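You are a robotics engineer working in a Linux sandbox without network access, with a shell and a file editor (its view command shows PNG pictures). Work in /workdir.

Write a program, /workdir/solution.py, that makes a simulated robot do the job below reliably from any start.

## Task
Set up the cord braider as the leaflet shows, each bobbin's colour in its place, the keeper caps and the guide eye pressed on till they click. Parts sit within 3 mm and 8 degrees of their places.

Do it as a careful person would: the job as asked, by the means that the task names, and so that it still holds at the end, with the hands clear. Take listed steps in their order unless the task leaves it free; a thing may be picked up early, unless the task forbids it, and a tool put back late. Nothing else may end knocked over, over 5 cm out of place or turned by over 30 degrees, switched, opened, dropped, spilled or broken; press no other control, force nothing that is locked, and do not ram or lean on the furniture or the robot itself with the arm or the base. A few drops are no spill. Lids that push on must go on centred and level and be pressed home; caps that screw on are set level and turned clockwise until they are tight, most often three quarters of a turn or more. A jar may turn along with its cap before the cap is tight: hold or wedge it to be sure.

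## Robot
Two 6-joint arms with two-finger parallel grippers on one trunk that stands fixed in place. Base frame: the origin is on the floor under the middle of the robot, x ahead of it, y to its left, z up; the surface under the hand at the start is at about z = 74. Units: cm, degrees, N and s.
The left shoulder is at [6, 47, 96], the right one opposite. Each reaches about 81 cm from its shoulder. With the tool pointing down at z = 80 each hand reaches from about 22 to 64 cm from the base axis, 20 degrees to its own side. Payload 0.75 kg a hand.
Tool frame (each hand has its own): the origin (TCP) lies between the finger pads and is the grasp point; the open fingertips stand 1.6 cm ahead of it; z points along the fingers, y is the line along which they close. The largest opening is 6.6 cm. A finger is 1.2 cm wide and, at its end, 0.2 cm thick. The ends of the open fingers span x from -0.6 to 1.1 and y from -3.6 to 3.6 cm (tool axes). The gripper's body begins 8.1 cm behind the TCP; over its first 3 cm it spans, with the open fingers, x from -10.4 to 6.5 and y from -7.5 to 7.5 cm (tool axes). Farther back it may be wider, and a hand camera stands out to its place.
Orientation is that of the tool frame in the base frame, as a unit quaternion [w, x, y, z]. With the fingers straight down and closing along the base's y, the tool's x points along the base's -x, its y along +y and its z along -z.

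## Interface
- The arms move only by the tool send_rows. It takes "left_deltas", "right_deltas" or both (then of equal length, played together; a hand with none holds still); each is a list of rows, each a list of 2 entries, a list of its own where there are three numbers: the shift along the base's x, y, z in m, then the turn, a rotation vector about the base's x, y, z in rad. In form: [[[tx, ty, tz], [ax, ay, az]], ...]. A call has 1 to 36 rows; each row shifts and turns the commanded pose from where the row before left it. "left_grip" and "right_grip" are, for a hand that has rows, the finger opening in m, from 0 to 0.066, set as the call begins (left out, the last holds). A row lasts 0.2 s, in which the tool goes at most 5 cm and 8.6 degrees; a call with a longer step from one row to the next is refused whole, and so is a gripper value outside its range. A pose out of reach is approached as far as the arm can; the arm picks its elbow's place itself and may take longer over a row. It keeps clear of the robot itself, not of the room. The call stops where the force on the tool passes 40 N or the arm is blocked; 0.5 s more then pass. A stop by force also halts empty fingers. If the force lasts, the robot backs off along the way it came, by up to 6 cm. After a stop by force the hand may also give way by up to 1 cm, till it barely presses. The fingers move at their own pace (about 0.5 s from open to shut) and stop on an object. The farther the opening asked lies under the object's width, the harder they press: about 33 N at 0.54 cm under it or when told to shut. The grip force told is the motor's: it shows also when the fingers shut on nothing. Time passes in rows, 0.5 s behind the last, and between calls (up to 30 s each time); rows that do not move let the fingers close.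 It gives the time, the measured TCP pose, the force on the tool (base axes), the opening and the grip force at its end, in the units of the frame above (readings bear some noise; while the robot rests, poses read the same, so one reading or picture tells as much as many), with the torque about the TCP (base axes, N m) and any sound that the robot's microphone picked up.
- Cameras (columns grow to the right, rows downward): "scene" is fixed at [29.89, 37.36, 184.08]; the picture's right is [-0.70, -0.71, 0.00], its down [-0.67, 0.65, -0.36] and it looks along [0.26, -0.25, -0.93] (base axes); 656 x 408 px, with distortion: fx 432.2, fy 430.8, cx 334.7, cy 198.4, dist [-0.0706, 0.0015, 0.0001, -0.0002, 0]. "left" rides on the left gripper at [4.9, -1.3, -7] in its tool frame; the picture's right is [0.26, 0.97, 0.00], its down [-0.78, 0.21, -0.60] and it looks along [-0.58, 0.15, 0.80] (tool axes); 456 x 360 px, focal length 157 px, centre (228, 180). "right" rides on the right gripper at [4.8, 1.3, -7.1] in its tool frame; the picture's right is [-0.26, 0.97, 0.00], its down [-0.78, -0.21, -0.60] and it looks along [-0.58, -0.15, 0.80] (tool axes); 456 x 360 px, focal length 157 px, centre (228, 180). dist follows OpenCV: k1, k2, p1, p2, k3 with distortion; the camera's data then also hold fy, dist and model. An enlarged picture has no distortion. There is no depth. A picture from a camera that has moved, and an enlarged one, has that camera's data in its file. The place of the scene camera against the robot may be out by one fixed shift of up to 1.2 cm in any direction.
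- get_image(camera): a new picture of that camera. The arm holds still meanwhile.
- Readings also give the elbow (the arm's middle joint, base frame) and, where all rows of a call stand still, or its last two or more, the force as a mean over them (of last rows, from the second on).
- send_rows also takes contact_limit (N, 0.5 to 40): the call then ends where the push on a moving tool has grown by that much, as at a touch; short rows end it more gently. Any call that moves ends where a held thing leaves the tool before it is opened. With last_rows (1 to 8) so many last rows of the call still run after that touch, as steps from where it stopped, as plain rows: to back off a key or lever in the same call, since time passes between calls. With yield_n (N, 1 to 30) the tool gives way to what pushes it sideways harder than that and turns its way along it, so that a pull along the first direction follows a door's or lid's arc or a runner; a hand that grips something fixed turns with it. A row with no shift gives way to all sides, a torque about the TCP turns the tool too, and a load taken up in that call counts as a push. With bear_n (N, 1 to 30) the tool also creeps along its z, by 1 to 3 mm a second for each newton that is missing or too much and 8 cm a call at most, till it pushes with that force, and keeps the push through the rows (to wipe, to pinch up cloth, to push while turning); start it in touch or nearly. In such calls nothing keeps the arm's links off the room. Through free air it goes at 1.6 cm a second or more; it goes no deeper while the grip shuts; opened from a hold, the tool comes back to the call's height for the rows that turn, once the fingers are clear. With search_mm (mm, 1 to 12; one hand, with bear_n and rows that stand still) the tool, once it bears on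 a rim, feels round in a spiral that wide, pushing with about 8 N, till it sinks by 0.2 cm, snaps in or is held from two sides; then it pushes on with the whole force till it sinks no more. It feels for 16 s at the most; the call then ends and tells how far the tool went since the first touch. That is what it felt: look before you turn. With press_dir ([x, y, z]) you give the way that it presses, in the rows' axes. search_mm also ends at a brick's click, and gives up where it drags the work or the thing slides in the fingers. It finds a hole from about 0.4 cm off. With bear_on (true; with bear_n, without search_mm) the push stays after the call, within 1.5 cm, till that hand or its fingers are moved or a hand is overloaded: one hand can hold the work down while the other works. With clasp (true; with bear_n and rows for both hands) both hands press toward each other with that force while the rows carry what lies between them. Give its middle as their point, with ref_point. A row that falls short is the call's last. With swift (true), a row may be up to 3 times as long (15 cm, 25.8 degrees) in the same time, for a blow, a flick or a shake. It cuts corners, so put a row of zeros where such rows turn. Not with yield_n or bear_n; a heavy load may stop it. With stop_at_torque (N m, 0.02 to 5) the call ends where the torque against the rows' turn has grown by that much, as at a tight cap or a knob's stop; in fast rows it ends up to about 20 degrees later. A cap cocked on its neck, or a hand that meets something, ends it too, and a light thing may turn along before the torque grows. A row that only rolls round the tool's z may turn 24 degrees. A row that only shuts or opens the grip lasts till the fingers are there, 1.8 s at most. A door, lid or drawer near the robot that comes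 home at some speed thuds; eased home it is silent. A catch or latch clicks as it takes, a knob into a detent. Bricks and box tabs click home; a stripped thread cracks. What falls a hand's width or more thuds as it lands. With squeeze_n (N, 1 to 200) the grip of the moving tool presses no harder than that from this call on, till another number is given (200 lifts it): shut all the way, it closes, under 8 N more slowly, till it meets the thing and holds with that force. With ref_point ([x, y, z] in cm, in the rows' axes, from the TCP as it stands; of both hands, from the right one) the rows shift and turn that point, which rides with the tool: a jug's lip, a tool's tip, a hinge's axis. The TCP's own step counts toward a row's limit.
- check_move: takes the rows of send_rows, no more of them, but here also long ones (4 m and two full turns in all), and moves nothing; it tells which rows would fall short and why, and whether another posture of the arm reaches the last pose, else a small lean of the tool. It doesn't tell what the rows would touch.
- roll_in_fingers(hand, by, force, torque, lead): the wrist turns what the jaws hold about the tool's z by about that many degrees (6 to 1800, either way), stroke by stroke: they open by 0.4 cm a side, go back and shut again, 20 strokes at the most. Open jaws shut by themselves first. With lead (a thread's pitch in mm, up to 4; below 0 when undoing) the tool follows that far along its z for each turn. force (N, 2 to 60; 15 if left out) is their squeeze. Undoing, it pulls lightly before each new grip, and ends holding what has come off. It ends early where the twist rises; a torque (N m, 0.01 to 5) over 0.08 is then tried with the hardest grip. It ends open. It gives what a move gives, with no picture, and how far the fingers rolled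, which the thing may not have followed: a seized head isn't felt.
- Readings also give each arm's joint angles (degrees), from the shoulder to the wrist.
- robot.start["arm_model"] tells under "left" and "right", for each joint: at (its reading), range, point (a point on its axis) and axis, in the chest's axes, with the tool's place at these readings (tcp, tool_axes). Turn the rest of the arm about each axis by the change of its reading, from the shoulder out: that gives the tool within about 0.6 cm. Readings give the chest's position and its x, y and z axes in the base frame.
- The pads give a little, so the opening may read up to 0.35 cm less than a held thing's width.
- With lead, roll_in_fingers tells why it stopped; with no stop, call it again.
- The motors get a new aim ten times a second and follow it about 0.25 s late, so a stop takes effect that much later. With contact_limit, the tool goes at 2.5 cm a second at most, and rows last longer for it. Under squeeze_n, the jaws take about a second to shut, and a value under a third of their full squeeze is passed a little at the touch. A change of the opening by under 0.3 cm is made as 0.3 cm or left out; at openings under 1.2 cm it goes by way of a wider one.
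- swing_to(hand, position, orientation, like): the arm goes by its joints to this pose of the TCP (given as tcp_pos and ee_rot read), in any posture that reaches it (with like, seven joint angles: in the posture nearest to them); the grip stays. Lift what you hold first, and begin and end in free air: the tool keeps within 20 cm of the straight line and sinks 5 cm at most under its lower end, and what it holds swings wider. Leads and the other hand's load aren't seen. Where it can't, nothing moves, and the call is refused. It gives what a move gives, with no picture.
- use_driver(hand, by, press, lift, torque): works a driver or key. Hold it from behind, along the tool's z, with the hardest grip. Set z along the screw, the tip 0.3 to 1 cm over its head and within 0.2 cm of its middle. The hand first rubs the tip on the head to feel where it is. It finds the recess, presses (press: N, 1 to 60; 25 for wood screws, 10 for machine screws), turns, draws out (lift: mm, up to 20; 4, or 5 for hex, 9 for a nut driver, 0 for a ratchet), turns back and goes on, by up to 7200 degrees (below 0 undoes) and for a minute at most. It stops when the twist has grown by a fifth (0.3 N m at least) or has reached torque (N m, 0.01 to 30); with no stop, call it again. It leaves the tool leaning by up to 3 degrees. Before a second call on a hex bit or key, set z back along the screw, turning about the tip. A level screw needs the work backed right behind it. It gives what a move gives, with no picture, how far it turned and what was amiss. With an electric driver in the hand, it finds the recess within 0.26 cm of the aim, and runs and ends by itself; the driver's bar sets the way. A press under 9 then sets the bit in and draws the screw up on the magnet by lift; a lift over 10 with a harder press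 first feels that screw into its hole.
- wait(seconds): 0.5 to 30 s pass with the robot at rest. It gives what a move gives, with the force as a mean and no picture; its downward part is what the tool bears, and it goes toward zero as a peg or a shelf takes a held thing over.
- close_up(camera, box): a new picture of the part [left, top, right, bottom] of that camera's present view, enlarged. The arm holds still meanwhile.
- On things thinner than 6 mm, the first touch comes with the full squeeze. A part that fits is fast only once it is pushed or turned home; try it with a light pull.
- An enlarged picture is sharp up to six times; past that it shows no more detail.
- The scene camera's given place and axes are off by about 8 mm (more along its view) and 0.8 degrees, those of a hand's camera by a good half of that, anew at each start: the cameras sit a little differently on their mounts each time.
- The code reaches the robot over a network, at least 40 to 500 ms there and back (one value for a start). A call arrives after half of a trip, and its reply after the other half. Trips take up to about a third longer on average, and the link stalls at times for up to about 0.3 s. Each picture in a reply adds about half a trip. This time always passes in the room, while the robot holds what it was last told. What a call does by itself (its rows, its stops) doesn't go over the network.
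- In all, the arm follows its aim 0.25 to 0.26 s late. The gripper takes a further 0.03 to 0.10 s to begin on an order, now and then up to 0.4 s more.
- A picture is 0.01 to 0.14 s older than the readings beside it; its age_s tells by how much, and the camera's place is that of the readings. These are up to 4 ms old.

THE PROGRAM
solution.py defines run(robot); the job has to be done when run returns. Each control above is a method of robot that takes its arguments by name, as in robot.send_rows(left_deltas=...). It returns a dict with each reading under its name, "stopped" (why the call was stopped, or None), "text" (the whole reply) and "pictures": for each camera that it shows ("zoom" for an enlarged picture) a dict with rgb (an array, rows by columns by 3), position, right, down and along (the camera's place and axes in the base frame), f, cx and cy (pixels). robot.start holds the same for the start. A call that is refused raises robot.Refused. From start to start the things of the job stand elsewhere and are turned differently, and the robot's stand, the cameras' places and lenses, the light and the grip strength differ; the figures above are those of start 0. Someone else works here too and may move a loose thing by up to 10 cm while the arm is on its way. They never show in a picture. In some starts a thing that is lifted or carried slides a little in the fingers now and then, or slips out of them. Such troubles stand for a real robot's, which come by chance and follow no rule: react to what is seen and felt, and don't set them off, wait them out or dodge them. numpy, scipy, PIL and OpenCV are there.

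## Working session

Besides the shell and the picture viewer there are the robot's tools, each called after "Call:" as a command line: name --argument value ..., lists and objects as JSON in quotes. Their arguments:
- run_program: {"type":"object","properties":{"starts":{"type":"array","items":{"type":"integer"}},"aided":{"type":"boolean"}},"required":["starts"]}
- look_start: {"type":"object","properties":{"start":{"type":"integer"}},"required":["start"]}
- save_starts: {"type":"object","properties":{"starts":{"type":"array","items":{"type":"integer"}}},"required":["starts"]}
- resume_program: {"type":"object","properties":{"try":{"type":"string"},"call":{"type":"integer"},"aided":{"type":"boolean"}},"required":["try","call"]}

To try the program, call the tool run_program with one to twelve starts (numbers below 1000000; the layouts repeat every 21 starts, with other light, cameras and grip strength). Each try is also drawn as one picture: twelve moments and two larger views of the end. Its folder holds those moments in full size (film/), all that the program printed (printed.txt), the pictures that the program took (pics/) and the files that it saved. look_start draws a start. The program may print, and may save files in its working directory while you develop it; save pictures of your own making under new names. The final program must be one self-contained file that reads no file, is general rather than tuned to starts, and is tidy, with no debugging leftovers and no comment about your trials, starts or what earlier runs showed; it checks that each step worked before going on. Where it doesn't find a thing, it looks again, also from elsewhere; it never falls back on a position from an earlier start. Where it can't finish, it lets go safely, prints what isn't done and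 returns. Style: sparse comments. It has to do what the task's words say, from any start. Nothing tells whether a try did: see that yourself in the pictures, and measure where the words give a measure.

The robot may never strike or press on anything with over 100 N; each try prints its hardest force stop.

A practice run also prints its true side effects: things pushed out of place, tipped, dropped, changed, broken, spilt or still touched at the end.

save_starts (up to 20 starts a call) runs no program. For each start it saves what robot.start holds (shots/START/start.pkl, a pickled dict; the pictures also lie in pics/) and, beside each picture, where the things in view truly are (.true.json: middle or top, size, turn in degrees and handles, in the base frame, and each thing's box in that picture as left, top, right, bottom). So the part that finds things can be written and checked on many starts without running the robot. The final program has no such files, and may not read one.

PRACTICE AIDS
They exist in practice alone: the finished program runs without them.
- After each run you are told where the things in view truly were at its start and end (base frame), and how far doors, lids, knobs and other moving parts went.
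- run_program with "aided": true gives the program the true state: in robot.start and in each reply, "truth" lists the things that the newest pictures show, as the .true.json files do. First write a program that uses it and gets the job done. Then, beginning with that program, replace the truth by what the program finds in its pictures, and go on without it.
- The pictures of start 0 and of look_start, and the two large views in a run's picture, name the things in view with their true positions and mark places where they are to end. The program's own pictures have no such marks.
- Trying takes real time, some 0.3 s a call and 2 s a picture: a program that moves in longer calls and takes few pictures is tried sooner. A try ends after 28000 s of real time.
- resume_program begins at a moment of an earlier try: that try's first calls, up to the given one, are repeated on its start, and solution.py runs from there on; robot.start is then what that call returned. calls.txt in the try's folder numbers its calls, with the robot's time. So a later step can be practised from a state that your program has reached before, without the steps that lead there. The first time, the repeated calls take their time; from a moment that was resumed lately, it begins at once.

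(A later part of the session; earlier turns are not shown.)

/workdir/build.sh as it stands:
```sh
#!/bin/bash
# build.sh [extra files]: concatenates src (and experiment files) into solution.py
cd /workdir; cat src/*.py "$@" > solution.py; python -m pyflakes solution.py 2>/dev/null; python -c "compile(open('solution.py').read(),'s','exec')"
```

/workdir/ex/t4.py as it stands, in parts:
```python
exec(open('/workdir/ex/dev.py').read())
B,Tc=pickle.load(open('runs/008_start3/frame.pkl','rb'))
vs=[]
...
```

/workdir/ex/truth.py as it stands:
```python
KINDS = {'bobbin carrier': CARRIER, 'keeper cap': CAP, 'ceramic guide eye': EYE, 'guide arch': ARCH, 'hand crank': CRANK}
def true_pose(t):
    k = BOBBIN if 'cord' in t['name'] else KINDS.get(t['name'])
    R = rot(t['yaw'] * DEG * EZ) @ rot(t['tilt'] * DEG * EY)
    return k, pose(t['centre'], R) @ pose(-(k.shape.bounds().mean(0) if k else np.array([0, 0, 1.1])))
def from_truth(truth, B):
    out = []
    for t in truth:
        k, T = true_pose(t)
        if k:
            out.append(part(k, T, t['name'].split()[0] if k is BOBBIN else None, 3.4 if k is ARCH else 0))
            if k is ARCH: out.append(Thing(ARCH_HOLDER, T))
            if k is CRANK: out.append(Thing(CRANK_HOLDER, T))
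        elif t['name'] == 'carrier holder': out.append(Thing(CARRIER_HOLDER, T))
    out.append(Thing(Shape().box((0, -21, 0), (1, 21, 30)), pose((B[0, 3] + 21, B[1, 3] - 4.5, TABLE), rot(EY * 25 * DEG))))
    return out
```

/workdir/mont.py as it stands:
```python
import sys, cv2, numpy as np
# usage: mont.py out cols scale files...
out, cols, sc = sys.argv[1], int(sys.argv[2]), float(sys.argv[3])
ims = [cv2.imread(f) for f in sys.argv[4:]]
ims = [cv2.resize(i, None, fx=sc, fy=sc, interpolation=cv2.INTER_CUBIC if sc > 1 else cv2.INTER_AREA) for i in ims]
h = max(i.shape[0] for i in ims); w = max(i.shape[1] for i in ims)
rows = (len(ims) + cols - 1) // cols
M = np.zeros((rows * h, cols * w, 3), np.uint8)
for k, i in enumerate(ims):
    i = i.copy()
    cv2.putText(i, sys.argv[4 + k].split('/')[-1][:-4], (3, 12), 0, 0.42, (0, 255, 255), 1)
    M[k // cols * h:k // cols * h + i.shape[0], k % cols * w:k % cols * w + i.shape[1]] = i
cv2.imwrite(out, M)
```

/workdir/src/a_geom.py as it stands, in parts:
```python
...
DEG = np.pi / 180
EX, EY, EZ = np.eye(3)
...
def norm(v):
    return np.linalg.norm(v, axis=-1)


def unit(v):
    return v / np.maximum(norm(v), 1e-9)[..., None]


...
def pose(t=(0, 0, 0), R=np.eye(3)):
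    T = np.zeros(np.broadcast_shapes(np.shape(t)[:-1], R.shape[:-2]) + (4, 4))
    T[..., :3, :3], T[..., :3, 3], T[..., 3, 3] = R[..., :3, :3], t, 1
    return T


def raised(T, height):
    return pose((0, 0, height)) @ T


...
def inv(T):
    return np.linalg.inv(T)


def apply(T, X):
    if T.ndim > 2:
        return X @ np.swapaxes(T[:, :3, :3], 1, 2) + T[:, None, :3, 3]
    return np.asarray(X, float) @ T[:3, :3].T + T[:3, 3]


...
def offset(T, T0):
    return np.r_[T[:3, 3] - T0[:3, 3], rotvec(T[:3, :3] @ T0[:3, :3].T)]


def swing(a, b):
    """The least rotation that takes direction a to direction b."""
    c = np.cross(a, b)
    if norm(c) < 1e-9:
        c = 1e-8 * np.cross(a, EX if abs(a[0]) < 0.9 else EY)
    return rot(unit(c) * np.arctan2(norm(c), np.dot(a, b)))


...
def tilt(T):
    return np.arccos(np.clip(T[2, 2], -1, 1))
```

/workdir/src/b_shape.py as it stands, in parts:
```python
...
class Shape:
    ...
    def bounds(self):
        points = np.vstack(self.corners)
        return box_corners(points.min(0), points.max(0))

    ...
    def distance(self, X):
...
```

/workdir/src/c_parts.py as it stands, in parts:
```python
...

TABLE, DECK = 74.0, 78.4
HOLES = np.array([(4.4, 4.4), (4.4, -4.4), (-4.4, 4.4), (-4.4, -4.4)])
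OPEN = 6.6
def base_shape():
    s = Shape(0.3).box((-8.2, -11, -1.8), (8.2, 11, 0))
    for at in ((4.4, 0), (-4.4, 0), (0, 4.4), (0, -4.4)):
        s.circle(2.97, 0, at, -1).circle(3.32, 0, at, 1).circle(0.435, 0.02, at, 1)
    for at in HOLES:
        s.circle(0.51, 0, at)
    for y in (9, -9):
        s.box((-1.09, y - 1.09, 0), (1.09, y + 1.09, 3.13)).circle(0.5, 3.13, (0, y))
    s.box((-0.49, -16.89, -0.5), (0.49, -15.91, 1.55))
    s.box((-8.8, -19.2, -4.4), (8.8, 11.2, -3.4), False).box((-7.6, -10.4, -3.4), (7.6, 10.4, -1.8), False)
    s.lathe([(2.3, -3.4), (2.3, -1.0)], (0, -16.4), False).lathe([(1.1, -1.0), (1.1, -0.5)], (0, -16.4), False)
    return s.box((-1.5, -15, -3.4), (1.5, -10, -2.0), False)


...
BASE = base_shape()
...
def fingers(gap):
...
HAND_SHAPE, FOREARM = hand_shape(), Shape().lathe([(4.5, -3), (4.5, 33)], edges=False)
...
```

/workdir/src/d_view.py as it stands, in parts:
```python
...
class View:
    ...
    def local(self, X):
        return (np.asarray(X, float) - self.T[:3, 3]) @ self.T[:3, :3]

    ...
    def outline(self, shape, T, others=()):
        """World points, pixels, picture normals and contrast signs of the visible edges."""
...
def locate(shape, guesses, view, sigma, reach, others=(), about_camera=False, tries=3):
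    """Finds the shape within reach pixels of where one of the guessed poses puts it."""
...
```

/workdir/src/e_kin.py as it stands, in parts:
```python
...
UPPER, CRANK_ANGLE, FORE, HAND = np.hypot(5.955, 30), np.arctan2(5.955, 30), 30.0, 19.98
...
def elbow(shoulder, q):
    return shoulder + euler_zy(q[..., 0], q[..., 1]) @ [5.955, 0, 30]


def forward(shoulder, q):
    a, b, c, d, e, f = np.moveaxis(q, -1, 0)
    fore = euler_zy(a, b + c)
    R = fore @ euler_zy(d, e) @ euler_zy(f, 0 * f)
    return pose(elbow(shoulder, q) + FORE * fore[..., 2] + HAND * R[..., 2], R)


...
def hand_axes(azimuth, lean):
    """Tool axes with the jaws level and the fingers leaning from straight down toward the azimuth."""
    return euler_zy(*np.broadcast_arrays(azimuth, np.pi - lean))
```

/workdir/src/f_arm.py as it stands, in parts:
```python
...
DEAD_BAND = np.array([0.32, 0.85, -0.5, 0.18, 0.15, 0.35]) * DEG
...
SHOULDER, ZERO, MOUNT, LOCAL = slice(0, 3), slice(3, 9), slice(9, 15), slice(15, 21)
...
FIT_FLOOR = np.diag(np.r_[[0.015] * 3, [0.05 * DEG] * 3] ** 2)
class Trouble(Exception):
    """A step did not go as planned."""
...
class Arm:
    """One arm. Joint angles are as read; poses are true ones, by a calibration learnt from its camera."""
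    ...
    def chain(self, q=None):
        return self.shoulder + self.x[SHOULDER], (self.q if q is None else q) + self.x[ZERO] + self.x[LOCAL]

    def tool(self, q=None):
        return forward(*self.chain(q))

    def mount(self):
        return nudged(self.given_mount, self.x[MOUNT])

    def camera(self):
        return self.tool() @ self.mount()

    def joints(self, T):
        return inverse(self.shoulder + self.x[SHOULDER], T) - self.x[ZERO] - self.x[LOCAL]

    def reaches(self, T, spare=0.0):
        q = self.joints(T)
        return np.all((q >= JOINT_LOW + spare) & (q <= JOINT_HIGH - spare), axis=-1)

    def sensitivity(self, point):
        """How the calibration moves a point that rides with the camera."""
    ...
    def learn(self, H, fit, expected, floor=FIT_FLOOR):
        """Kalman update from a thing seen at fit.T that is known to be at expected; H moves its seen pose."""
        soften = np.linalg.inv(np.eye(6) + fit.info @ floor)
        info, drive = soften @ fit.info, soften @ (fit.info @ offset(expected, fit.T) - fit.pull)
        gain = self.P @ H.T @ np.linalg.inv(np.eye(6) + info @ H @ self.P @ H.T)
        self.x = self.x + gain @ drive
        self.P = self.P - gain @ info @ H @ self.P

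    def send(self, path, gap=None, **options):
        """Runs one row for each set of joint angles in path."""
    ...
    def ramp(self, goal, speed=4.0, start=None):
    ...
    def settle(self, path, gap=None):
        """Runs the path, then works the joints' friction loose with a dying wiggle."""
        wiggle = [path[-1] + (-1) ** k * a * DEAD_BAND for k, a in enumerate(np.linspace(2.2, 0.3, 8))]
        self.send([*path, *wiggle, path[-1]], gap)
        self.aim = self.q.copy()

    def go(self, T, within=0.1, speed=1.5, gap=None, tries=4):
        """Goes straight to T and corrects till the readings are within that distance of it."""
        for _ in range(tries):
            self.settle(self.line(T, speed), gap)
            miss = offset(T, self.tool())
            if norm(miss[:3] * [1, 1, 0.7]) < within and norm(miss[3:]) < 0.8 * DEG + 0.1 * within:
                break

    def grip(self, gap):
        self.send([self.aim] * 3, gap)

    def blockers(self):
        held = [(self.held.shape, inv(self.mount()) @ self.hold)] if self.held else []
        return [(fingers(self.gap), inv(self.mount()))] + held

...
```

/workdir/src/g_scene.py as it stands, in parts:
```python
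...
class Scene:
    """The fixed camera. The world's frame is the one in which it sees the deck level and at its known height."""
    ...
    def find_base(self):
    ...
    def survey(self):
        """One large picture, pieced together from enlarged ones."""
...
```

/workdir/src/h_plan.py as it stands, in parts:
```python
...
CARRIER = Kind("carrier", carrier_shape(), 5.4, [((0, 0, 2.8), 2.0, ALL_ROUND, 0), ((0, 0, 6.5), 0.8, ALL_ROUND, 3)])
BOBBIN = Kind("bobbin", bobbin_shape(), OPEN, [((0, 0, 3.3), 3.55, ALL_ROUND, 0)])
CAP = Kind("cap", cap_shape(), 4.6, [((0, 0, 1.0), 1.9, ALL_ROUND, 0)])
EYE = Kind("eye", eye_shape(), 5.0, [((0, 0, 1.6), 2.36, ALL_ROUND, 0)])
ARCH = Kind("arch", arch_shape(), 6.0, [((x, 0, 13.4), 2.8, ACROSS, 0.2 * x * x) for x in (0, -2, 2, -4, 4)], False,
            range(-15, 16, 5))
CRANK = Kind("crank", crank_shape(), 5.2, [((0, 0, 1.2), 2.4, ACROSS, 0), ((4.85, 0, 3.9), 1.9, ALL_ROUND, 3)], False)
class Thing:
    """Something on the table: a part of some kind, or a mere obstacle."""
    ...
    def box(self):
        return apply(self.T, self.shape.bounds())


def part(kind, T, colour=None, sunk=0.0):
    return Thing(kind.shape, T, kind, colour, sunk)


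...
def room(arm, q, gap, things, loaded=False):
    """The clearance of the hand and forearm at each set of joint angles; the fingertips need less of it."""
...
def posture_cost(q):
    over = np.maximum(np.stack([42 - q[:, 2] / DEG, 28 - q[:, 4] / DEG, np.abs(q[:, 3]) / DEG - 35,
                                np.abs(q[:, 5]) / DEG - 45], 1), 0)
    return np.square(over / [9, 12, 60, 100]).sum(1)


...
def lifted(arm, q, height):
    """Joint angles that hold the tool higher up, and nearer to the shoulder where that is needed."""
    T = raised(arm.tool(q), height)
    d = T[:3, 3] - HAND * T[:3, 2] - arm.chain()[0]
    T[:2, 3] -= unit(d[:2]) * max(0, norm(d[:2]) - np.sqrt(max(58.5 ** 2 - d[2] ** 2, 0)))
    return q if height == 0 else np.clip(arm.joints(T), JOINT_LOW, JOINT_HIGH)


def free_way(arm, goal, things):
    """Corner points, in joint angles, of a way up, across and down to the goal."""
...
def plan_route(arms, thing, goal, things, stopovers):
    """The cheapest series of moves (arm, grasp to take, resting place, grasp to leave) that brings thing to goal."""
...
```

```bash
cd /workdir; sed -i 's/for x in (0, -2, 2, -4, 4)\], False,/for x in range(-6, 7, 2)], False,/; s/range(-15, 16, 5))/range(-20, 21, 5))/' src/h_plan.py; python ex/t6.py 18 2 10 | sed 's/\. */ /g; s/  */ /g'; grep -o '"guide arch[^}]*' shots/18/pics/000_scene.true.json
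cat > src/i_job.py <<'E'
# ---------------------------------------------------------------- skills

SCALE = np.r_[1, 1, 1, DEG, DEG, DEG]


def note(*a):
    print(*a, flush=True)


def spread(T, sigma):
    """The covariance, in world axes, of errors of these sizes (cm and degrees) along and about the axes of T."""
    A = np.kron(np.eye(2), T[:3, :3]) * (sigma * SCALE)
    return A @ A.T


class Job:
    def __init__(self, robot):
        self.robot = robot
        self.arms = [Arm(robot, "left"), Arm(robot, "right")]
        self.scene = Scene(robot)
        self.things, self.base = [], None

    def other(self, arm):
        return self.arms[arm is self.arms[0]]

    def around(self, arm, *without):
        """What the arm has to keep clear of."""
        other = self.other(arm)
        T, bend = other.tool(), elbow(*other.chain())
        forearm = pose(bend, swing(EZ, T[:3, 3] - HAND * T[:3, 2] - bend))
        things = self.things + [Thing(HAND_SHAPE, T), Thing(FOREARM, forearm)]
        things += [Thing(other.held.shape, T @ other.hold)] if other.held else []
        return [t for t in things if t not in without and t is not arm.held and t is not other.held]

    def occluders(self, view, thing):
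        eye, at = view.T[:3, 3], thing.T[:3, 3]
        line = np.linspace(eye, at, 8)
        return [(t.shape, t.T) for t in self.things if t is not thing and all(t is not a.held for a in self.arms)
                and t.shape.distance(apply(inv(t.T), line)).min() < norm(np.ptp(thing.box(), axis=0)) / 2 + 1]

    def travel(self, arm, T, gap=None, settle=True):
        goal = arm.joints(T)
        if not np.isfinite(goal).all():
            raise Trouble("a pose is out of the %s arm's reach" % arm.name)
        path = [arm.aim]
        for corner in free_way(arm, goal, self.around(arm)):
            path += arm.ramp(corner, start=path[-1]) + [corner]
        (arm.settle if settle else arm.send)(path[1:], gap)

    def park(self, arm):
        T = pose((25, 62 * arm.side, 105), hand_axes(0.6 * arm.side, 0))
        if norm(offset(T, arm.tool())[:3]) > 4:
            self.travel(arm, T, settle=False)

    def vantages(self, arm, target, distances, clear=2.5):
        """Joint angles at which the hand's camera looks at the target from one of the distances."""
        azimuth, lean, far = (g.ravel() for g in np.meshgrid(np.arange(0, 360, 10) * DEG, np.arange(-10, 50, 6) * DEG, distances))
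        R, M = hand_axes(azimuth, lean), arm.mount()
        T = pose(target - (R @ M[:3, 2]) * far[:, None] - R @ M[:3, 3], R)
        q = arm.joints(T[arm.reaches(T, 4 * DEG)])
        q = q[posture_cost(q) < 2.5]
        return q[room(arm, q, OPEN, self.around(arm)) > clear] if len(q) else q

    def sight_fingers(self, arm):
        T = arm.tool()
        view = arm.view(apply(T, [(x, y, z) for x, z in ((0, 1.6), (1, -1)) for y in (-3.6, 3.6)]), 0.5)
        view.blockers, shape = [], fingers(arm.gap)
        shape.hulls = []
        guesses = [pose(d * view.T[:3, 2]) @ T for d in np.arange(-7, 8) * 0.15]
        fit = locate(shape, guesses, view, spread(T, [0.4] * 3 + [0.3] * 3), 35)
        if fit.share > 0.7:
            H = np.zeros((6, 21))
            H[:, MOUNT] = arm.sensitivity(fit.T[:3, 3])[:, MOUNT]
            arm.learn(H, fit, T)
        note(" fingers %.2f" % fit.share)
        return fit.share > 0.7

    def sight_base(self, arm, view=None):
        """Corrects the arm's calibration from a picture of the base."""
        B, H = self.base.T, arm.sensitivity(self.base.T[:3, 3])
        doubt = H @ arm.P @ H.T
        error = np.sqrt(np.diag(doubt)[:3].max())
        view = view or arm.view(apply(B, [(x, y, 0) for x in (-9, 9) for y in (-17, 11)]), 1 + error)
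        reach = int(np.clip(3 * error * view.f[0] / norm(view.local(B[:3, 3])), 9, 70))
        fit = locate(BASE, B, view, 2 * doubt + 100 * FIT_FLOOR, reach, self.occluders(view, self.base), True)
        good = fit.share > 0.55 and fit.count > 60
        note(" base %.2f %d" % (fit.share, fit.count), offset(fit.T, B) / SCALE)
        if good:
            arm.learn(arm.sensitivity(fit.T[:3, 3]), fit, B)
        return good

    def calibrate(self, arm):
        used, seen, fingers_seen = [], 0, False
        for distances in ((34, 38), (26, 30, 34), (22, 26, 30), (22, 26, 30), (30, 38), (30, 38)):
            q = self.vantages(arm, self.base.T[:3, 3], distances)
            q = q[arm.tool(q)[:, 2, 3] > (90 if seen else 95)]
            if len(q) == 0:
                continue
            novelty = np.min([norm((q - u) * [2, 2, 2, 1, 1, 0.5]) for u in used], 0) if used else 0
            used.append(q[np.argmax(novelty - 0.3 * posture_cost(q))])
            self.travel(arm, arm.tool(used[-1]))
            fingers_seen = fingers_seen or self.sight_fingers(arm)
            seen += self.sight_base(arm)
            if seen >= 3 and fingers_seen:
                return
        if not seen:
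            raise Trouble("the %s hand's camera does not find the base" % arm.name)

    def sight(self, arm, thing, doubt):
        """Finds the thing, within doubt of where it is believed to be, with the hand's camera."""
        view = arm.view(thing.box(), doubt + 0.5)
        ray = thing.T[:3, 3] - view.T[:3, 3]
        ahead = unit(ray * [1, 1, 0])
        guesses = [pose(d * ahead) @ thing.T for d in np.arange(-int(doubt), int(doubt) + 1)]
        reach = int(max(doubt * view.f[0] / norm(ray), 10))
        sigma = spread(np.eye(4), [doubt, doubt, 0.4, 1, 1, 5])
        fit = locate(thing.shape, guesses, view, sigma, reach, self.occluders(view, thing))
        note(" sight %.2f %d" % (fit.share, fit.count), offset(fit.T, thing.T) / SCALE)
        DEBUG.append((view, [(thing.shape, fit.T)]))
        return fit

    def sight_held(self, arm):
        thing, T = arm.held, arm.tool()
        view = arm.view(apply(T @ arm.hold, thing.shape.bounds()), 0.6)
        view.blockers.pop()
        fit = locate(thing.shape, T @ arm.hold, view, spread(T, [0.3, 0.1, 0.3, 2, 5, 2]), 16)
        hold = inv(T) @ fit.T
        note(" held %.2f %d" % (fit.share, fit.count), offset(hold, arm.hold) / SCALE, "gap", arm.gap)
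        DEBUG.append((view, [(thing.shape, fit.T)]))
        if fit.share > 0.5:
            arm.hold = hold

    def pick(self, arm, thing, k):
        kind, grasp = thing.kind, thing.kind.grasps[k]
        self.park(self.other(arm))
        arm.grip(kind.opening)
        self.travel(arm, arm.tool(lifted(arm, arm.joints(thing.T @ grasp), 7)))
        for doubt, height, within in ((2.0, 2.0, 0.3), (0.5, 0, 0.15)):
            fit = self.sight(arm, thing, doubt)
            if fit.share < 0.5:
                raise Trouble("the %s is not where it was" % kind.name)
            thing.T = fit.T
            arm.go(raised(thing.T @ grasp, height), within)
        note(" at grasp", offset(arm.tool(), thing.T @ grasp) / SCALE)
        arm.hold = inv(arm.tool()) @ thing.T
        arm.hold[1, 3] = inv(grasp)[1, 3]
        arm.grip(0)
        note(" gap", arm.gap, kind.width[k])
        arm.held = thing
        arm.send(arm.line(raised(arm.tool(), thing.sunk + 2.5)))
        self.sight_held(arm)

    def aligned(self, arm, place, grasp):
        """The tool pose that puts the held part, as it sits in the fingers, at the place."""
        if not place.kind.turned:
            return place.T @ inv(arm.hold)
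        R = (place.T @ grasp)[:3, :3]
        R = swing(R @ arm.hold[:3, 2], place.T[:3, 2]) @ R
        return pose(place.T[:3, 3] - R @ arm.hold[:3, 3], R)


E
cat > ex/x6.py <<'E'
import pickle
np.set_printoptions(suppress=True, precision=2, linewidth=200)
DEBUG = []
def dump():
    for i, (view, items) in enumerate(DEBUG):
        im = np.clip(view.rgb[..., ::-1], 0, 255).astype(np.uint8).copy(); cv2.imwrite('raw%03d.png' % i, im)
        for k, (shape, T) in enumerate(items):
            for u in view.outline(shape, T)[1]: im[int(round(u[1])), int(round(u[0]))] = [(0, 255, 0), (255, 0, 255)][k % 2]
        cv2.putText(im, str(i), (3, 14), 0, 0.5, (0, 255, 255), 1); cv2.imwrite('dbg%03d.png' % i, im)
def setup(robot):
    job = Job(robot)
    for a in job.arms: a.send(a.ramp(a.joints(pose((25, 62 * a.side, 105), hand_axes(0.6 * a.side, 0)))))
    B = job.scene.find_base(); job.base = Thing(BASE, B); v = job.scene.survey()
    pickle.dump((B, job.scene.lens.T, v.f[0], robot.start.get('truth')), open('frame.pkl', 'wb')); cv2.imwrite('survey.png', v.rgb[..., ::-1].astype(np.uint8))
    job.things = [job.base] + from_truth(robot.get_image(camera='scene')['truth'], B)
    for a in job.arms: job.calibrate(a); job.park(a)
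    return job, B
def state(arm, place, tag):
    d = offset(arm.tool() @ arm.hold, place.T)
    note('  ', tag, d[:3], 'tilt %.1f' % (tilt(arm.tool() @ arm.hold) / DEG), 'aim', offset(arm.tool(arm.aim), arm.tool())[:3], 'F', arm.force, 'clicks', arm.clicks, 'gap', arm.gap); return d
def put(job, arm, place, k):
    grasp = place.kind.grasps[k]; thing = arm.held
    job.travel(arm, raised(job.aligned(arm, place, grasp), place.sunk + 2.3))
    job.sight_base(arm); job.sight_held(arm)
    if place.kind is not CARRIER and place.sunk:
        under = min([t for t in job.things if t.kind is CARRIER], key=lambda t: norm(t.T[:2, 3] - place.T[:2, 3])); 
    goal = job.aligned(arm, place, grasp)
    arm.go(raised(goal, place.sunk + 0.7), 0.1); state(arm, place, 'hover')
    v = arm.view(apply(place.T, [0, 0, place.sunk]), 2.5); v.blockers.pop(); DEBUG.append((v, [(thing.shape, arm.tool() @ arm.hold), (BASE, job.base.T)]))
    bias = np.zeros(6); q0 = arm.joints(raised(goal, place.sunk + 0.7)); sag = arm.aim - arm.q
    for h in list(np.arange(place.sunk, -0.01, -0.8 if place.sunk < 3 else -1.6)) + [0, -0.5] + ([-1.2, -2, -3, -4, -5] if place.kind is CAP else []):
        q = arm.joints(raised(goal, h)); ff = np.abs(DEAD_BAND) * np.clip((q - q0) / (0.15 * DEG), -1, 1)
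        arm.send(arm.ramp(q + ff * 0.8, 0.4) + [q + ff * 0.8] * 2); d = state(arm, place, 'h %.1f' % h)
        LOG.append((arm.q.copy(), arm.aim.copy(), arm.force, h))
        if arm.clicks and place.kind is CAP: arm.clicks = 0; break
    arm.settle([arm.q + 0.3 * (arm.aim - arm.q)] if 0 else arm.ramp(arm.q)); state(arm, place, 'relaxed')
    thing.T = arm.tool() @ arm.hold; thing.sunk = place.sunk; arm.held = None
    arm.grip(place.kind.opening); arm.settle(arm.line(raised(arm.tool(), 3)))
    thing.T = place.T; job.sight(arm, thing, 0.5)
LOG = []
def run(robot):
    try:
        job, B = setup(robot)
        for hole in (0, 2):
          for kind, z, sunk in ((CARRIER, -1.6, 1.6), (BOBBIN, 1.6, 6.3), (CAP, 6.8, 1.1)):
            goal = part(kind, B @ pose((*HOLES[hole], z)), None, sunk)
            t = min([t for t in job.things if t.kind is kind and t.sunk == 0], key=lambda t: norm(t.T[:2, 3] - [30, 15]))
            cost, route = plan_route(job.arms, t, goal, [x for x in job.things if x is not t], lambda: [])
            note(kind.name, t.T[:3, 3], cost)
            if not np.isfinite(cost): break
            for arm, k0, place, k1 in route:
                note(arm.name, 'lean', np.degrees(np.arccos(-kind.grasps[k0][2, 2])))
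                job.pick(arm, t, k0); put(job, arm, place, k1)
    finally:
        dump(); pickle.dump(LOG, open('log.pkl', 'wb'))
E
./build.sh ex/truth.py ex/x6.py
```

```text
681
18 arcinf[l99>99 g[-5 -0 13 ] c-20 [nan nan nan nan][nan nan nan nan]@62,20] cra10[r32>32 g[1 0 2 ] c0 [94 45 44 78 ][108 -52 25 -98 ]@56,-42] 10s
2 arc18[l30>30 g[-1 -0 14 ] c-10 [ 49 -30 78 -73 ][ 44 -15 61 -127 ]@62,27] cra10[r32>32 g[1 0 2 ] c0 [79 39 57 75 ][ 101 -47 28 -100 ]@57,-33] 9s
10 arc16[l44>44 g[-3 0 14 ] c0 [ 67 -47 51 -100 ][ 43 -38 59 -118 ]@60,13] cra12[r0>0 g[5 0 5 ] c0 [ 39 0 81 -36 ][ 95 -0 57 101 ]@63,-40] 11s
"guide arch", "centre": [61.7, 20.5, 81.4], "size": [20.4, 2.8, 13.7], "yaw": -116.0, "tilt": 0, "foot_top_z": [74.6, 88.3], "box": [309, 28, 343, 104]
```

Call:
run_program --starts '[12]' --aided true

```text
start 12: the program crashed; ended at 170 s after 87 calls; force stops 0; side effects: none; picture: runs/009_start12/film.png
truly, at the start (base frame, cm): bobbin carrier middle [30.5, 26.2, 78.7], turned -84.0 degrees; red cord bobbin middle [38.9, -3.4, 76.6], turned 21.0 degrees; bobbin carrier middle [47.7, 34.6, 78.7], turned 103.0 degrees; gold cord bobbin middle [60.4, 14.8, 76.6], turned -62.0 degrees; bobbin carrier middle [55.8, 53.5, 77.4], turned 161.0 degrees; red cord bobbin middle [34.1, 3.6, 76.6], turned 124.0 degrees; bobbin carrier middle [33.6, 36.9, 78.7], turned -52.0 degrees; blue cord bobbin middle [62.2, 5.1, 76.6], turned 177.0 degrees; guide arch middle [62.0, 44.2, 81.4], turned -76.0 degrees; hand crank middle [58.1, -12.3, 78.5], turned -105.0 degrees; keeper cap middle [53.2, -26.1, 74.7], turned -48.0 degrees; keeper cap middle [49.0, -2.5, 74.7], turned -62.0 degrees; keeper cap middle [41.9, -17.7, 74.7], turned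 -44.0 degrees; keeper cap middle [22.6, -6.0, 74.7], turned 7.0 degrees; ceramic guide eye middle [44.7, -16.8, 74.9], turned -127.0 degrees; crank holder middle [58.3, -11.3, 75.8], turned -105.0 degrees
truly, at the end (base frame, cm): bobbin carrier middle [53.3, 26.4, 81.8], turned -110.0 degrees; red cord bobbin middle [38.9, -3.4, 76.6], turned 21.0 degrees; bobbin carrier middle [47.7, 34.6, 78.7], turned 103.0 degrees; gold cord bobbin middle [60.4, 14.8, 76.6], turned -62.0 degrees; bobbin carrier middle [55.8, 53.5, 77.4], turned 161.0 degrees; red cord bobbin middle [53.2, 26.4, 82.8], turned 131.0 degrees; bobbin carrier middle [33.6, 36.9, 78.7], turned -52.0 degrees; blue cord bobbin middle [62.2, 5.1, 76.6], turned 177.0 degrees; guide arch middle [62.0, 44.2, 81.4], turned -76.0 degrees; hand crank middle [58.1, -12.3, 78.5], turned -105.0 degrees; keeper cap middle [53.2, -26.1, 74.7], turned -48.0 degrees; keeper cap middle [49.0, -2.5, 74.7], turned -62.0 degrees; keeper cap middle [41.9, -17.7, 74.7], turned -44.0 degrees; keeper cap middle [22.6, -6.0, 74.7], turned 7.0 degrees; ceramic guide eye middle [44.7, -16.8, 74.9], turned -127.0 degrees; crank holder middle [58.3, -11.3, 75.8], turned -105.0 degrees
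m [-0.4   0.26 -1.23] F [ 0.17 -0.07  5.63] clicks 0 gap 1.86
   relaxed [ 0.09 -0.11 -0.04] tilt 0.9 aim [0. 0. 0.] F [ 2.5 -1.8  0.5] clicks 0 gap 1.86
 sight 0.86 311 [ 0.03 -0.06 -0.08  0.4   0.36 -0.02]
bobbin [34.1  3.6 74. ] 5.326860054521376
left lean 0.0
 sight 0.91 344 [ 0.48 -1.32 -0.01  0.1  -0.13  0.03]
 sight 0.91 341 [-0.08  0.02 -0.    0.12  0.2  -0.  ]
 at grasp [ 0.   -0.    0.08 -0.13 -0.04 -0.23]
 gap 3.71 3.55
 held 0.88 343 [-0.02  0.   -0.   -0.09 -0.03 -0.01] gap 3.71
 base 0.93 783 [ 0.07 -0.03  0.02  0.14  0.05  0.04]
 held 0.85 343 [-0.03  0.01  0.01 -0.06 -0.2  -0.03] gap 3.71
   hover [-0.01  0.06  6.84] tilt 0.1 aim [0. 0. 0.] F [ 4.2 -0.4 -0.3] clicks 0 gap 3.71
   h 6.3 [0.   0.05 6.53] tilt 0.3 aim [-0.18  0.01 -1.04] F [ 1.98 -0.79  1.39] clicks 0 gap 3.71
   h 4.7 [ 0.02 -0.    5.07] tilt 0.4 aim [-0.22  0.08 -1.17] F [ 1.04 -0.57  2.13] clicks 0 gap 3.71
   h 3.1 [ 0.03 -0.    3.41] tilt 0.3 aim [-0.26  0.09 -1.11] F [ 1.26 -0.66  1.53] clicks 0 gap 3.71
   h 1.5 [-0.13  0.04  1.76] tilt 0.1 aim [-0.15  0.06 -1.06] F [-0.43 -0.13  1.19] clicks 0 gap 3.71
   h 0.0 [-0.11  0.02  0.41] tilt 0.2 aim [-0.18  0.09 -1.21] F [ 1.57 -0.82  1.6 ] clicks 0 gap 3.71
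   h -0.5 [-0.08  0.01 -0.  ] tilt 0.6 aim [-0.19  0.09 -1.29] F [ 1.32 -0.32  5.61] clicks 0 gap 3.71
   relaxed [-0.15 -0.03  0.14] tilt 0.9 aim [0. 0. 0.] F [ 6.9 -3.2 -1.1] clicks 0 gap 3.71
 sight 0.90 335 [-0.14 -0.02  0.04  0.07  0.33 -0.02]
cap [22.6  -6.   73.95] 5.975543290855659
left lean 0.0
 sight 0.94 195 [ 0.53 -1.45  0.02 -0.49 -0.94  0.01]
Traceback (most recent call last):
  File "solution.py", line 1126, in run
    job.pick(arm, t, k0); put(job, arm, place, k1)
    ~~~~~~~~^^^^^^^^^^^^
  File "solution.py", line 1039, in pick
    arm.go(raised(thing.T @ grasp, height), within)
    ~~~~~~^^^^^^^^^^^^^^^^^^^^^^^^^^^^^^^^^^^^^^^^^
  File "solution.py", line 638, in go
    self.settle(self.line(T, speed), gap)
    ~~~~~~~~~~~^^^^^^^^^^^^^^^^^^^^^^^^^^
  File "solution.py", line 632, in settle
    self.send([*path, *wiggle, path[-1]], gap)
    ~~~~~~~~~^^^^^^^^^^^^^^^^^^^^^^^^^^^^^^^^^
  File "solution.py", line 606, in send
    raise Trouble(reply["stopped"] or "the %s hand fell short" % self.name)
<run_path>.Trouble: the left hand fell short
```

```bash
cd /workdir/runs/009_start12; head -34 printed.txt | cut -c1-170; tail -4 calls.txt | cut -c1-600; cd /workdir; python mont.py pics/a.png 6 0.62 runs/009_start12/dbg0{00,01,02,04,05,06,07,08,09,10,11,12}.png
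```

```text
 fingers 0.93
 base 0.95 1079 [-1.63 -0.23 -0.16 -4.96  1.63  4.37]
 base 0.92 1080 [ 0.56  0.44  0.71 -0.67  0.04  0.75]
 base 0.94 1013 [ 0.05  0.02  0.13  0.17 -0.06  0.25]
 fingers 0.97
 base 0.94 1121 [-0.23  2.55  1.48  3.04 -0.83 -1.83]
 base 0.95 1072 [ 0.15 -0.22  0.51  0.88 -0.13 -0.35]
 base 0.93 1108 [ 0.02 -0.35 -0.15 -0.18 -0.21 -0.24]
carrier [30.5  26.2  73.95] 5.757448067898923
left lean 0.0
 sight 0.90 366 [ 0.24 -1.37 -0.16  0.1   0.17 -0.  ]
 sight 0.89 355 [-0.07  0.02  0.06  0.28  0.58 -0.02]
 at grasp [ 0.1  -0.05 -0.09 -0.15 -0.11  0.13]
 gap 1.86 2.0
 held 0.83 275 [-0.08  0.02 -0.   -0.29 -1.35 -0.  ] gap 1.86
 base 0.97 459 [ 0.07 -0.17  0.04 -0.26 -0.18  0.04]
 held 0.79 276 [-0.02  0.   -0.01 -0.08 -0.36  0.01] gap 1.86
   hover [0.08 0.1  2.43] tilt 0.2 aim [0. 0. 0.] F [-3.9  2.5 -1.9] clicks 0 gap 1.86
   h 1.6 [0.28 0.   1.84] tilt 1.0 aim [-0.55  0.12 -1.03] F [ 1.7  -0.49  0.82] clicks 0 gap 1.86
   h 0.8 [ 0.03 -0.06  0.88] tilt 0.5 aim [-0.33  0.21 -0.87] F [-1.32  0.54  0.27] clicks 0 gap 1.86
   h 0.0 [ 0.08 -0.12  0.2 ] tilt 0.7 aim [-0.38  0.26 -0.99] F [ 0.57 -0.38  1.18] clicks 0 gap 1.86
   h 0.0 [ 0.08 -0.12  0.16] tilt 0.7 aim [-0.39  0.27 -0.95] F [ 0.85 -0.21  1.34] clicks 0 gap 1.86
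   h -0.5 [ 0.1  -0.11 -0.06] tilt 0.7 aim [-0.4   0.26 -1.23] F [ 0.17 -0.07  5.63] clicks 0 gap 1.86
   relaxed [ 0.09 -0.11 -0.04] tilt 0.9 aim [0. 0. 0.] F [ 2.5 -1.8  0.5] clicks 0 gap 1.86
 sight 0.86 311 [ 0.03 -0.06 -0.08  0.4   0.36 -0.02]
bobbin [34.1  3.6 74. ] 5.326860054521376
left lean 0.0
 sight 0.91 344 [ 0.48 -1.32 -0.01  0.1  -0.13  0.03]
 sight 0.91 341 [-0.08  0.02 -0.    0.12  0.2  -0.  ]
 at grasp [ 0.   -0.    0.08 -0.13 -0.04 -0.23]
 gap 3.71 3.55
 held 0.88 343 [-0.02  0.   -0.   -0.09 -0.03 -0.01] gap 3.71
 base 0.93 783 [ 0.07 -0.03  0.02  0.14  0.05  0.04]
 held 0.85 343 [-0.03  0.01  0.01 -0.06 -0.2  -0.03] gap 3.71
84 161.9 s send_rows
85 167.6 s send_rows
86 167.6 s close_up
87 169.7 s send_rows
```

View /workdir/pics/a.png

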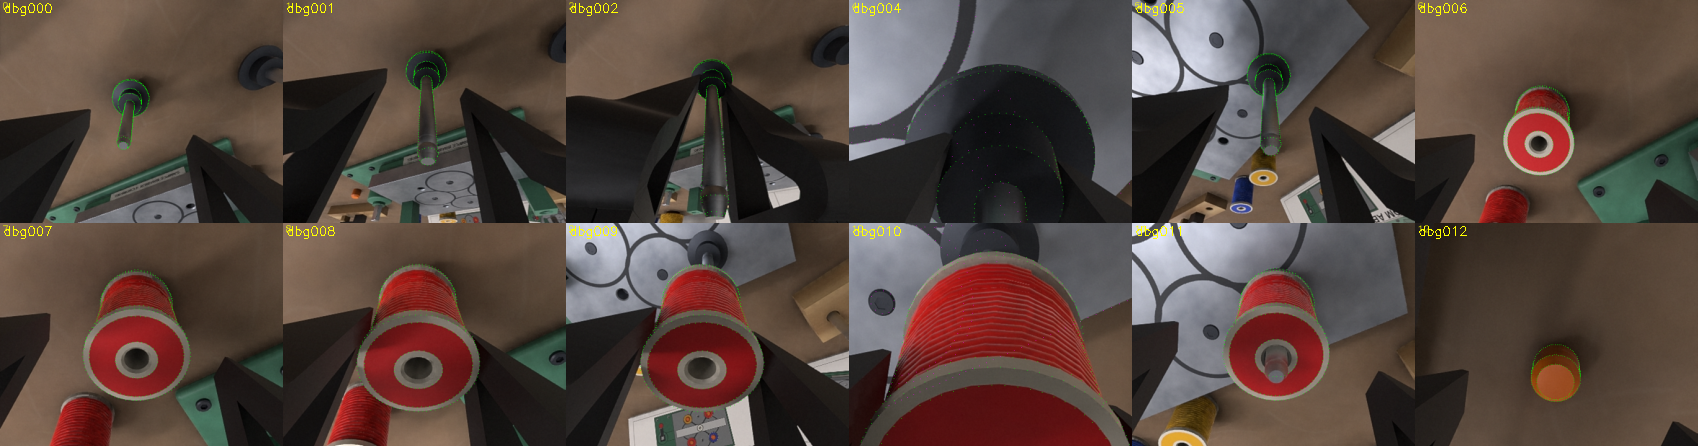

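```bash
cd /workdir; sed -i 's/TABLE, DECK = 74.0, 78.4/TABLE, DECK = 74.0, 78.6/; s/(-8.8, -19.2, -4.4), (8.8, 11.2, -3.4)/(-8.8, -19.2, -4.6), (8.8, 11.2, -3.6)/' src/c_parts.py
cat > ex/x7.py <<'E'
np.set_printoptions(suppress=True, precision=2, linewidth=200)
def run(robot):
    a = Arm(robot, 'left'); first = 2
    def fails(T):
        nonlocal first
        T0 = forward(a.shoulder, a.aim); d1 = offset(raised(T, 100 - T[2, 3]), T0); d2 = offset(T, raised(T, 100 - T[2, 3]))
        r = robot.check_move(left_deltas=[[(d[:3] / 100).tolist(), d[3:].tolist()] for d in (d1, d2)])
        bad = 'short' in r['text'] or 'reach' in r['text'] and 'row' in r['text'].lower() and 'every' not in r['text'].lower()
        if first and T[2, 3] in (75.5, 98): first -= 1; print({k: v for k, v in r.items() if k != 'pictures'})
        return r['text']
    ok = fails(pose((35, 10, 98), hand_axes(0, 0)))
    for az, y in ((0, 10), (-90, 10), (-40, 10), (0, 25)):
        out = []
        for x in (14, 20, 22, 23, 24, 25, 26, 27, 28):
            lo, hi = 75.5, 95
            if fails(pose((x, y, lo), hand_axes(az * DEG, 0))) == ok: out.append((x, 0)); break
            for _ in range(5):
                z = (lo + hi) / 2
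                if fails(pose((x, y, z), hand_axes(az * DEG, 0))) == ok: hi = z
                else: lo = z
            out.append((x, round(hi, 1)))
        print(az, y, out)
E
./build.sh ex/x7.py; python mont.py pics/a.png 3 0.8 shots/{2,12,0}/pics/000_scene.png
```

```text
(no output)
```

Call:
run_program --starts '[12]' --aided true

```text
start 12: the program ran to its end; ended at 9 s after 101 calls; force stops 0; side effects: none; picture: runs/010_start12/film.png
truly, at the start (base frame, cm): bobbin carrier middle [30.5, 26.2, 78.7], turned -84.0 degrees; red cord bobbin middle [38.9, -3.4, 76.6], turned 21.0 degrees; bobbin carrier middle [47.7, 34.6, 78.7], turned 103.0 degrees; gold cord bobbin middle [60.4, 14.8, 76.6], turned -62.0 degrees; bobbin carrier middle [55.8, 53.5, 77.4], turned 161.0 degrees; red cord bobbin middle [34.1, 3.6, 76.6], turned 124.0 degrees; bobbin carrier middle [33.6, 36.9, 78.7], turned -52.0 degrees; blue cord bobbin middle [62.2, 5.1, 76.6], turned 177.0 degrees; guide arch middle [62.0, 44.2, 81.4], turned -76.0 degrees; hand crank middle [58.1, -12.3, 78.5], turned -105.0 degrees; keeper cap middle [53.2, -26.1, 74.7], turned -48.0 degrees; keeper cap middle [49.0, -2.5, 74.7], turned -62.0 degrees; keeper cap middle [41.9, -17.7, 74.7], turned -44.0 degrees; keeper cap middle [22.6, -6.0, 74.7], turned 7.0 degrees; ceramic guide eye middle [44.7, -16.8, 74.9], turned -127.0 degrees; crank holder middle [58.3, -11.3, 75.8], turned -105.0 degrees
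truly, at the end (base frame, cm): bobbin carrier middle [30.5, 26.2, 78.7], turned -84.0 degrees; red cord bobbin middle [38.9, -3.4, 76.6], turned 21.0 degrees; bobbin carrier middle [47.7, 34.6, 78.7], turned 103.0 degrees; gold cord bobbin middle [60.4, 14.8, 76.6], turned -62.0 degrees; bobbin carrier middle [55.8, 53.5, 77.4], turned 161.0 degrees; red cord bobbin middle [34.1, 3.6, 76.6], turned 124.0 degrees; bobbin carrier middle [33.6, 36.9, 78.7], turned -52.0 degrees; blue cord bobbin middle [62.2, 5.1, 76.6], turned 177.0 degrees; guide arch middle [62.0, 44.2, 81.4], turned -76.0 degrees; hand crank middle [58.1, -12.3, 78.5], turned -105.0 degrees; keeper cap middle [53.2, -26.1, 74.7], turned -48.0 degrees; keeper cap middle [49.0, -2.5, 74.7], turned -62.0 degrees; keeper cap middle [41.9, -17.7, 74.7], turned -44.0 degrees; keeper cap middle [22.6, -6.0, 74.7], turned 7.0 degrees; ceramic guide eye middle [44.7, -16.8, 74.9], turned -127.0 degrees; crank holder middle [58.3, -11.3, 75.8], turned -105.0 degrees
d 0.0 degrees; no clear posture reaches the last pose from here)", 'truth': [{'name': 'bobbin carrier', 'centre': [30.5, 26.2, 78.7], 'size': [3.4, 3.4, 9.5], 'yaw': -84.0, 'tilt': 0, 'foot_top_z': [74.0, 83.5]}, {'name': 'red cord bobbin', 'centre': [38.9, -3.4, 76.6], 'size': [3.9, 3.9, 5.2], 'yaw': 21.0, 'tilt': 0, 'foot_top_z': [74.0, 79.2]}, {'name': 'bobbin carrier', 'centre': [47.7, 34.6, 78.7], 'size': [3.4, 3.4, 9.5], 'yaw': 103.0, 'tilt': 0, 'foot_top_z': [74.0, 83.5]}, {'name': 'gold cord bobbin', 'centre': [60.4, 14.8, 76.6], 'size': [3.9, 3.9, 5.2], 'yaw': -62.0, 'tilt': 0, 'foot_top_z': [74.0, 79.2]}, {'name': 'bobbin carrier', 'centre': [55.8, 53.5, 77.4], 'size': [3.4, 3.4, 9.5], 'yaw': 161.0, 'tilt': 48, 'foot_top_z': [72.6, 82.2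]}, {'name': 'red cord bobbin', 'centre': [34.1, 3.6, 76.6], 'size': [3.9, 3.9, 5.2], 'yaw': 124.0, 'tilt': 0, 'foot_top_z': [74.0, 79.2]}, {'name': 'bobbin carrier', 'centre': [33.6, 36.9, 78.7], 'size': [3.4, 3.4, 9.5], 'yaw': -52.0, 'tilt': 0, 'foot_top_z': [74.0, 83.5]}, {'name': 'blue cord bobbin', 'centre': [62.2, 5.1, 76.6], 'size': [3.9, 3.9, 5.2], 'yaw': 177.0, 'tilt': 0, 'foot_top_z': [74.0, 79.2]}, {'name': 'guide arch', 'centre': [62.0, 44.2, 81.4], 'size': [20.4, 2.8, 13.7], 'yaw': -76.0, 'tilt': 0, 'foot_top_z': [74.6, 88.3]}, {'name': 'hand crank', 'centre': [58.1, -12.3, 78.5], 'size': [7.0, 2.4, 5.0], 'yaw': -105.0, 'tilt': 0, 'foot_top_z': [76.0, 81.0]}, {'name': 'keeper cap', 'centre': [53.2, -26.1, 74.7], 'size': [1.9, 1.9, 1.5], 'yaw': -48.0, 'tilt': 0, 'foot_top_z': [74.0, 75.5]}, {'name': 'keeper cap', 'centre': [49.0, -2.5, 74.7], 'size': [1.9, 1.9, 1.5], 'yaw': -62.0, 'tilt': 0, 'foot_top_z': [74.0, 75.5]}, {'name': 'keeper cap', 'centre': [41.9, -17.7, 74.7], 'size': [1.9, 1.9, 1.5], 'yaw': -44.0, 'tilt': 0, 'foot_top_z': [74.0, 75.5]}, {'name': 'keeper cap', 'centre': [22.6, -6.0, 74.7], 'size': [1.9, 1.9, 1.5], 'yaw': 7.0, 'tilt': 0, 'foot_top_z': [74.0, 75.5]}, {'name': 'ceramic guide eye', 'centre': [44.7, -16.8, 74.9], 'size': [2.4, 2.3, 1.8], 'yaw': -127.0, 'tilt': 0, 'foot_top_z': [74.0, 75.8]}, {'name': 'crank holder', 'centre': [58.3, -11.3, 75.8], 'size': [15.5, 5.6, 3.6], 'yaw': -105.0, 'tilt': 0, 'foot_top_z': [74.0, 77.6]}]}
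0 10 [(14, 84.6), (20, 79.2), (22, 76.1), (23, 76.1), (24, 0)]
-90 10 [(14, 84.6), (20, 84.6), (22, 82.2), (23, 80.4), (24, 0)]
-40 10 [(14, 84.6), (20, 84.6), (22, 81.6), (23, 79.2), (24, 0)]
0 25 [(14, 84.6), (20, 79.2), (22, 76.1), (23, 76.1), (24, 0)]
```

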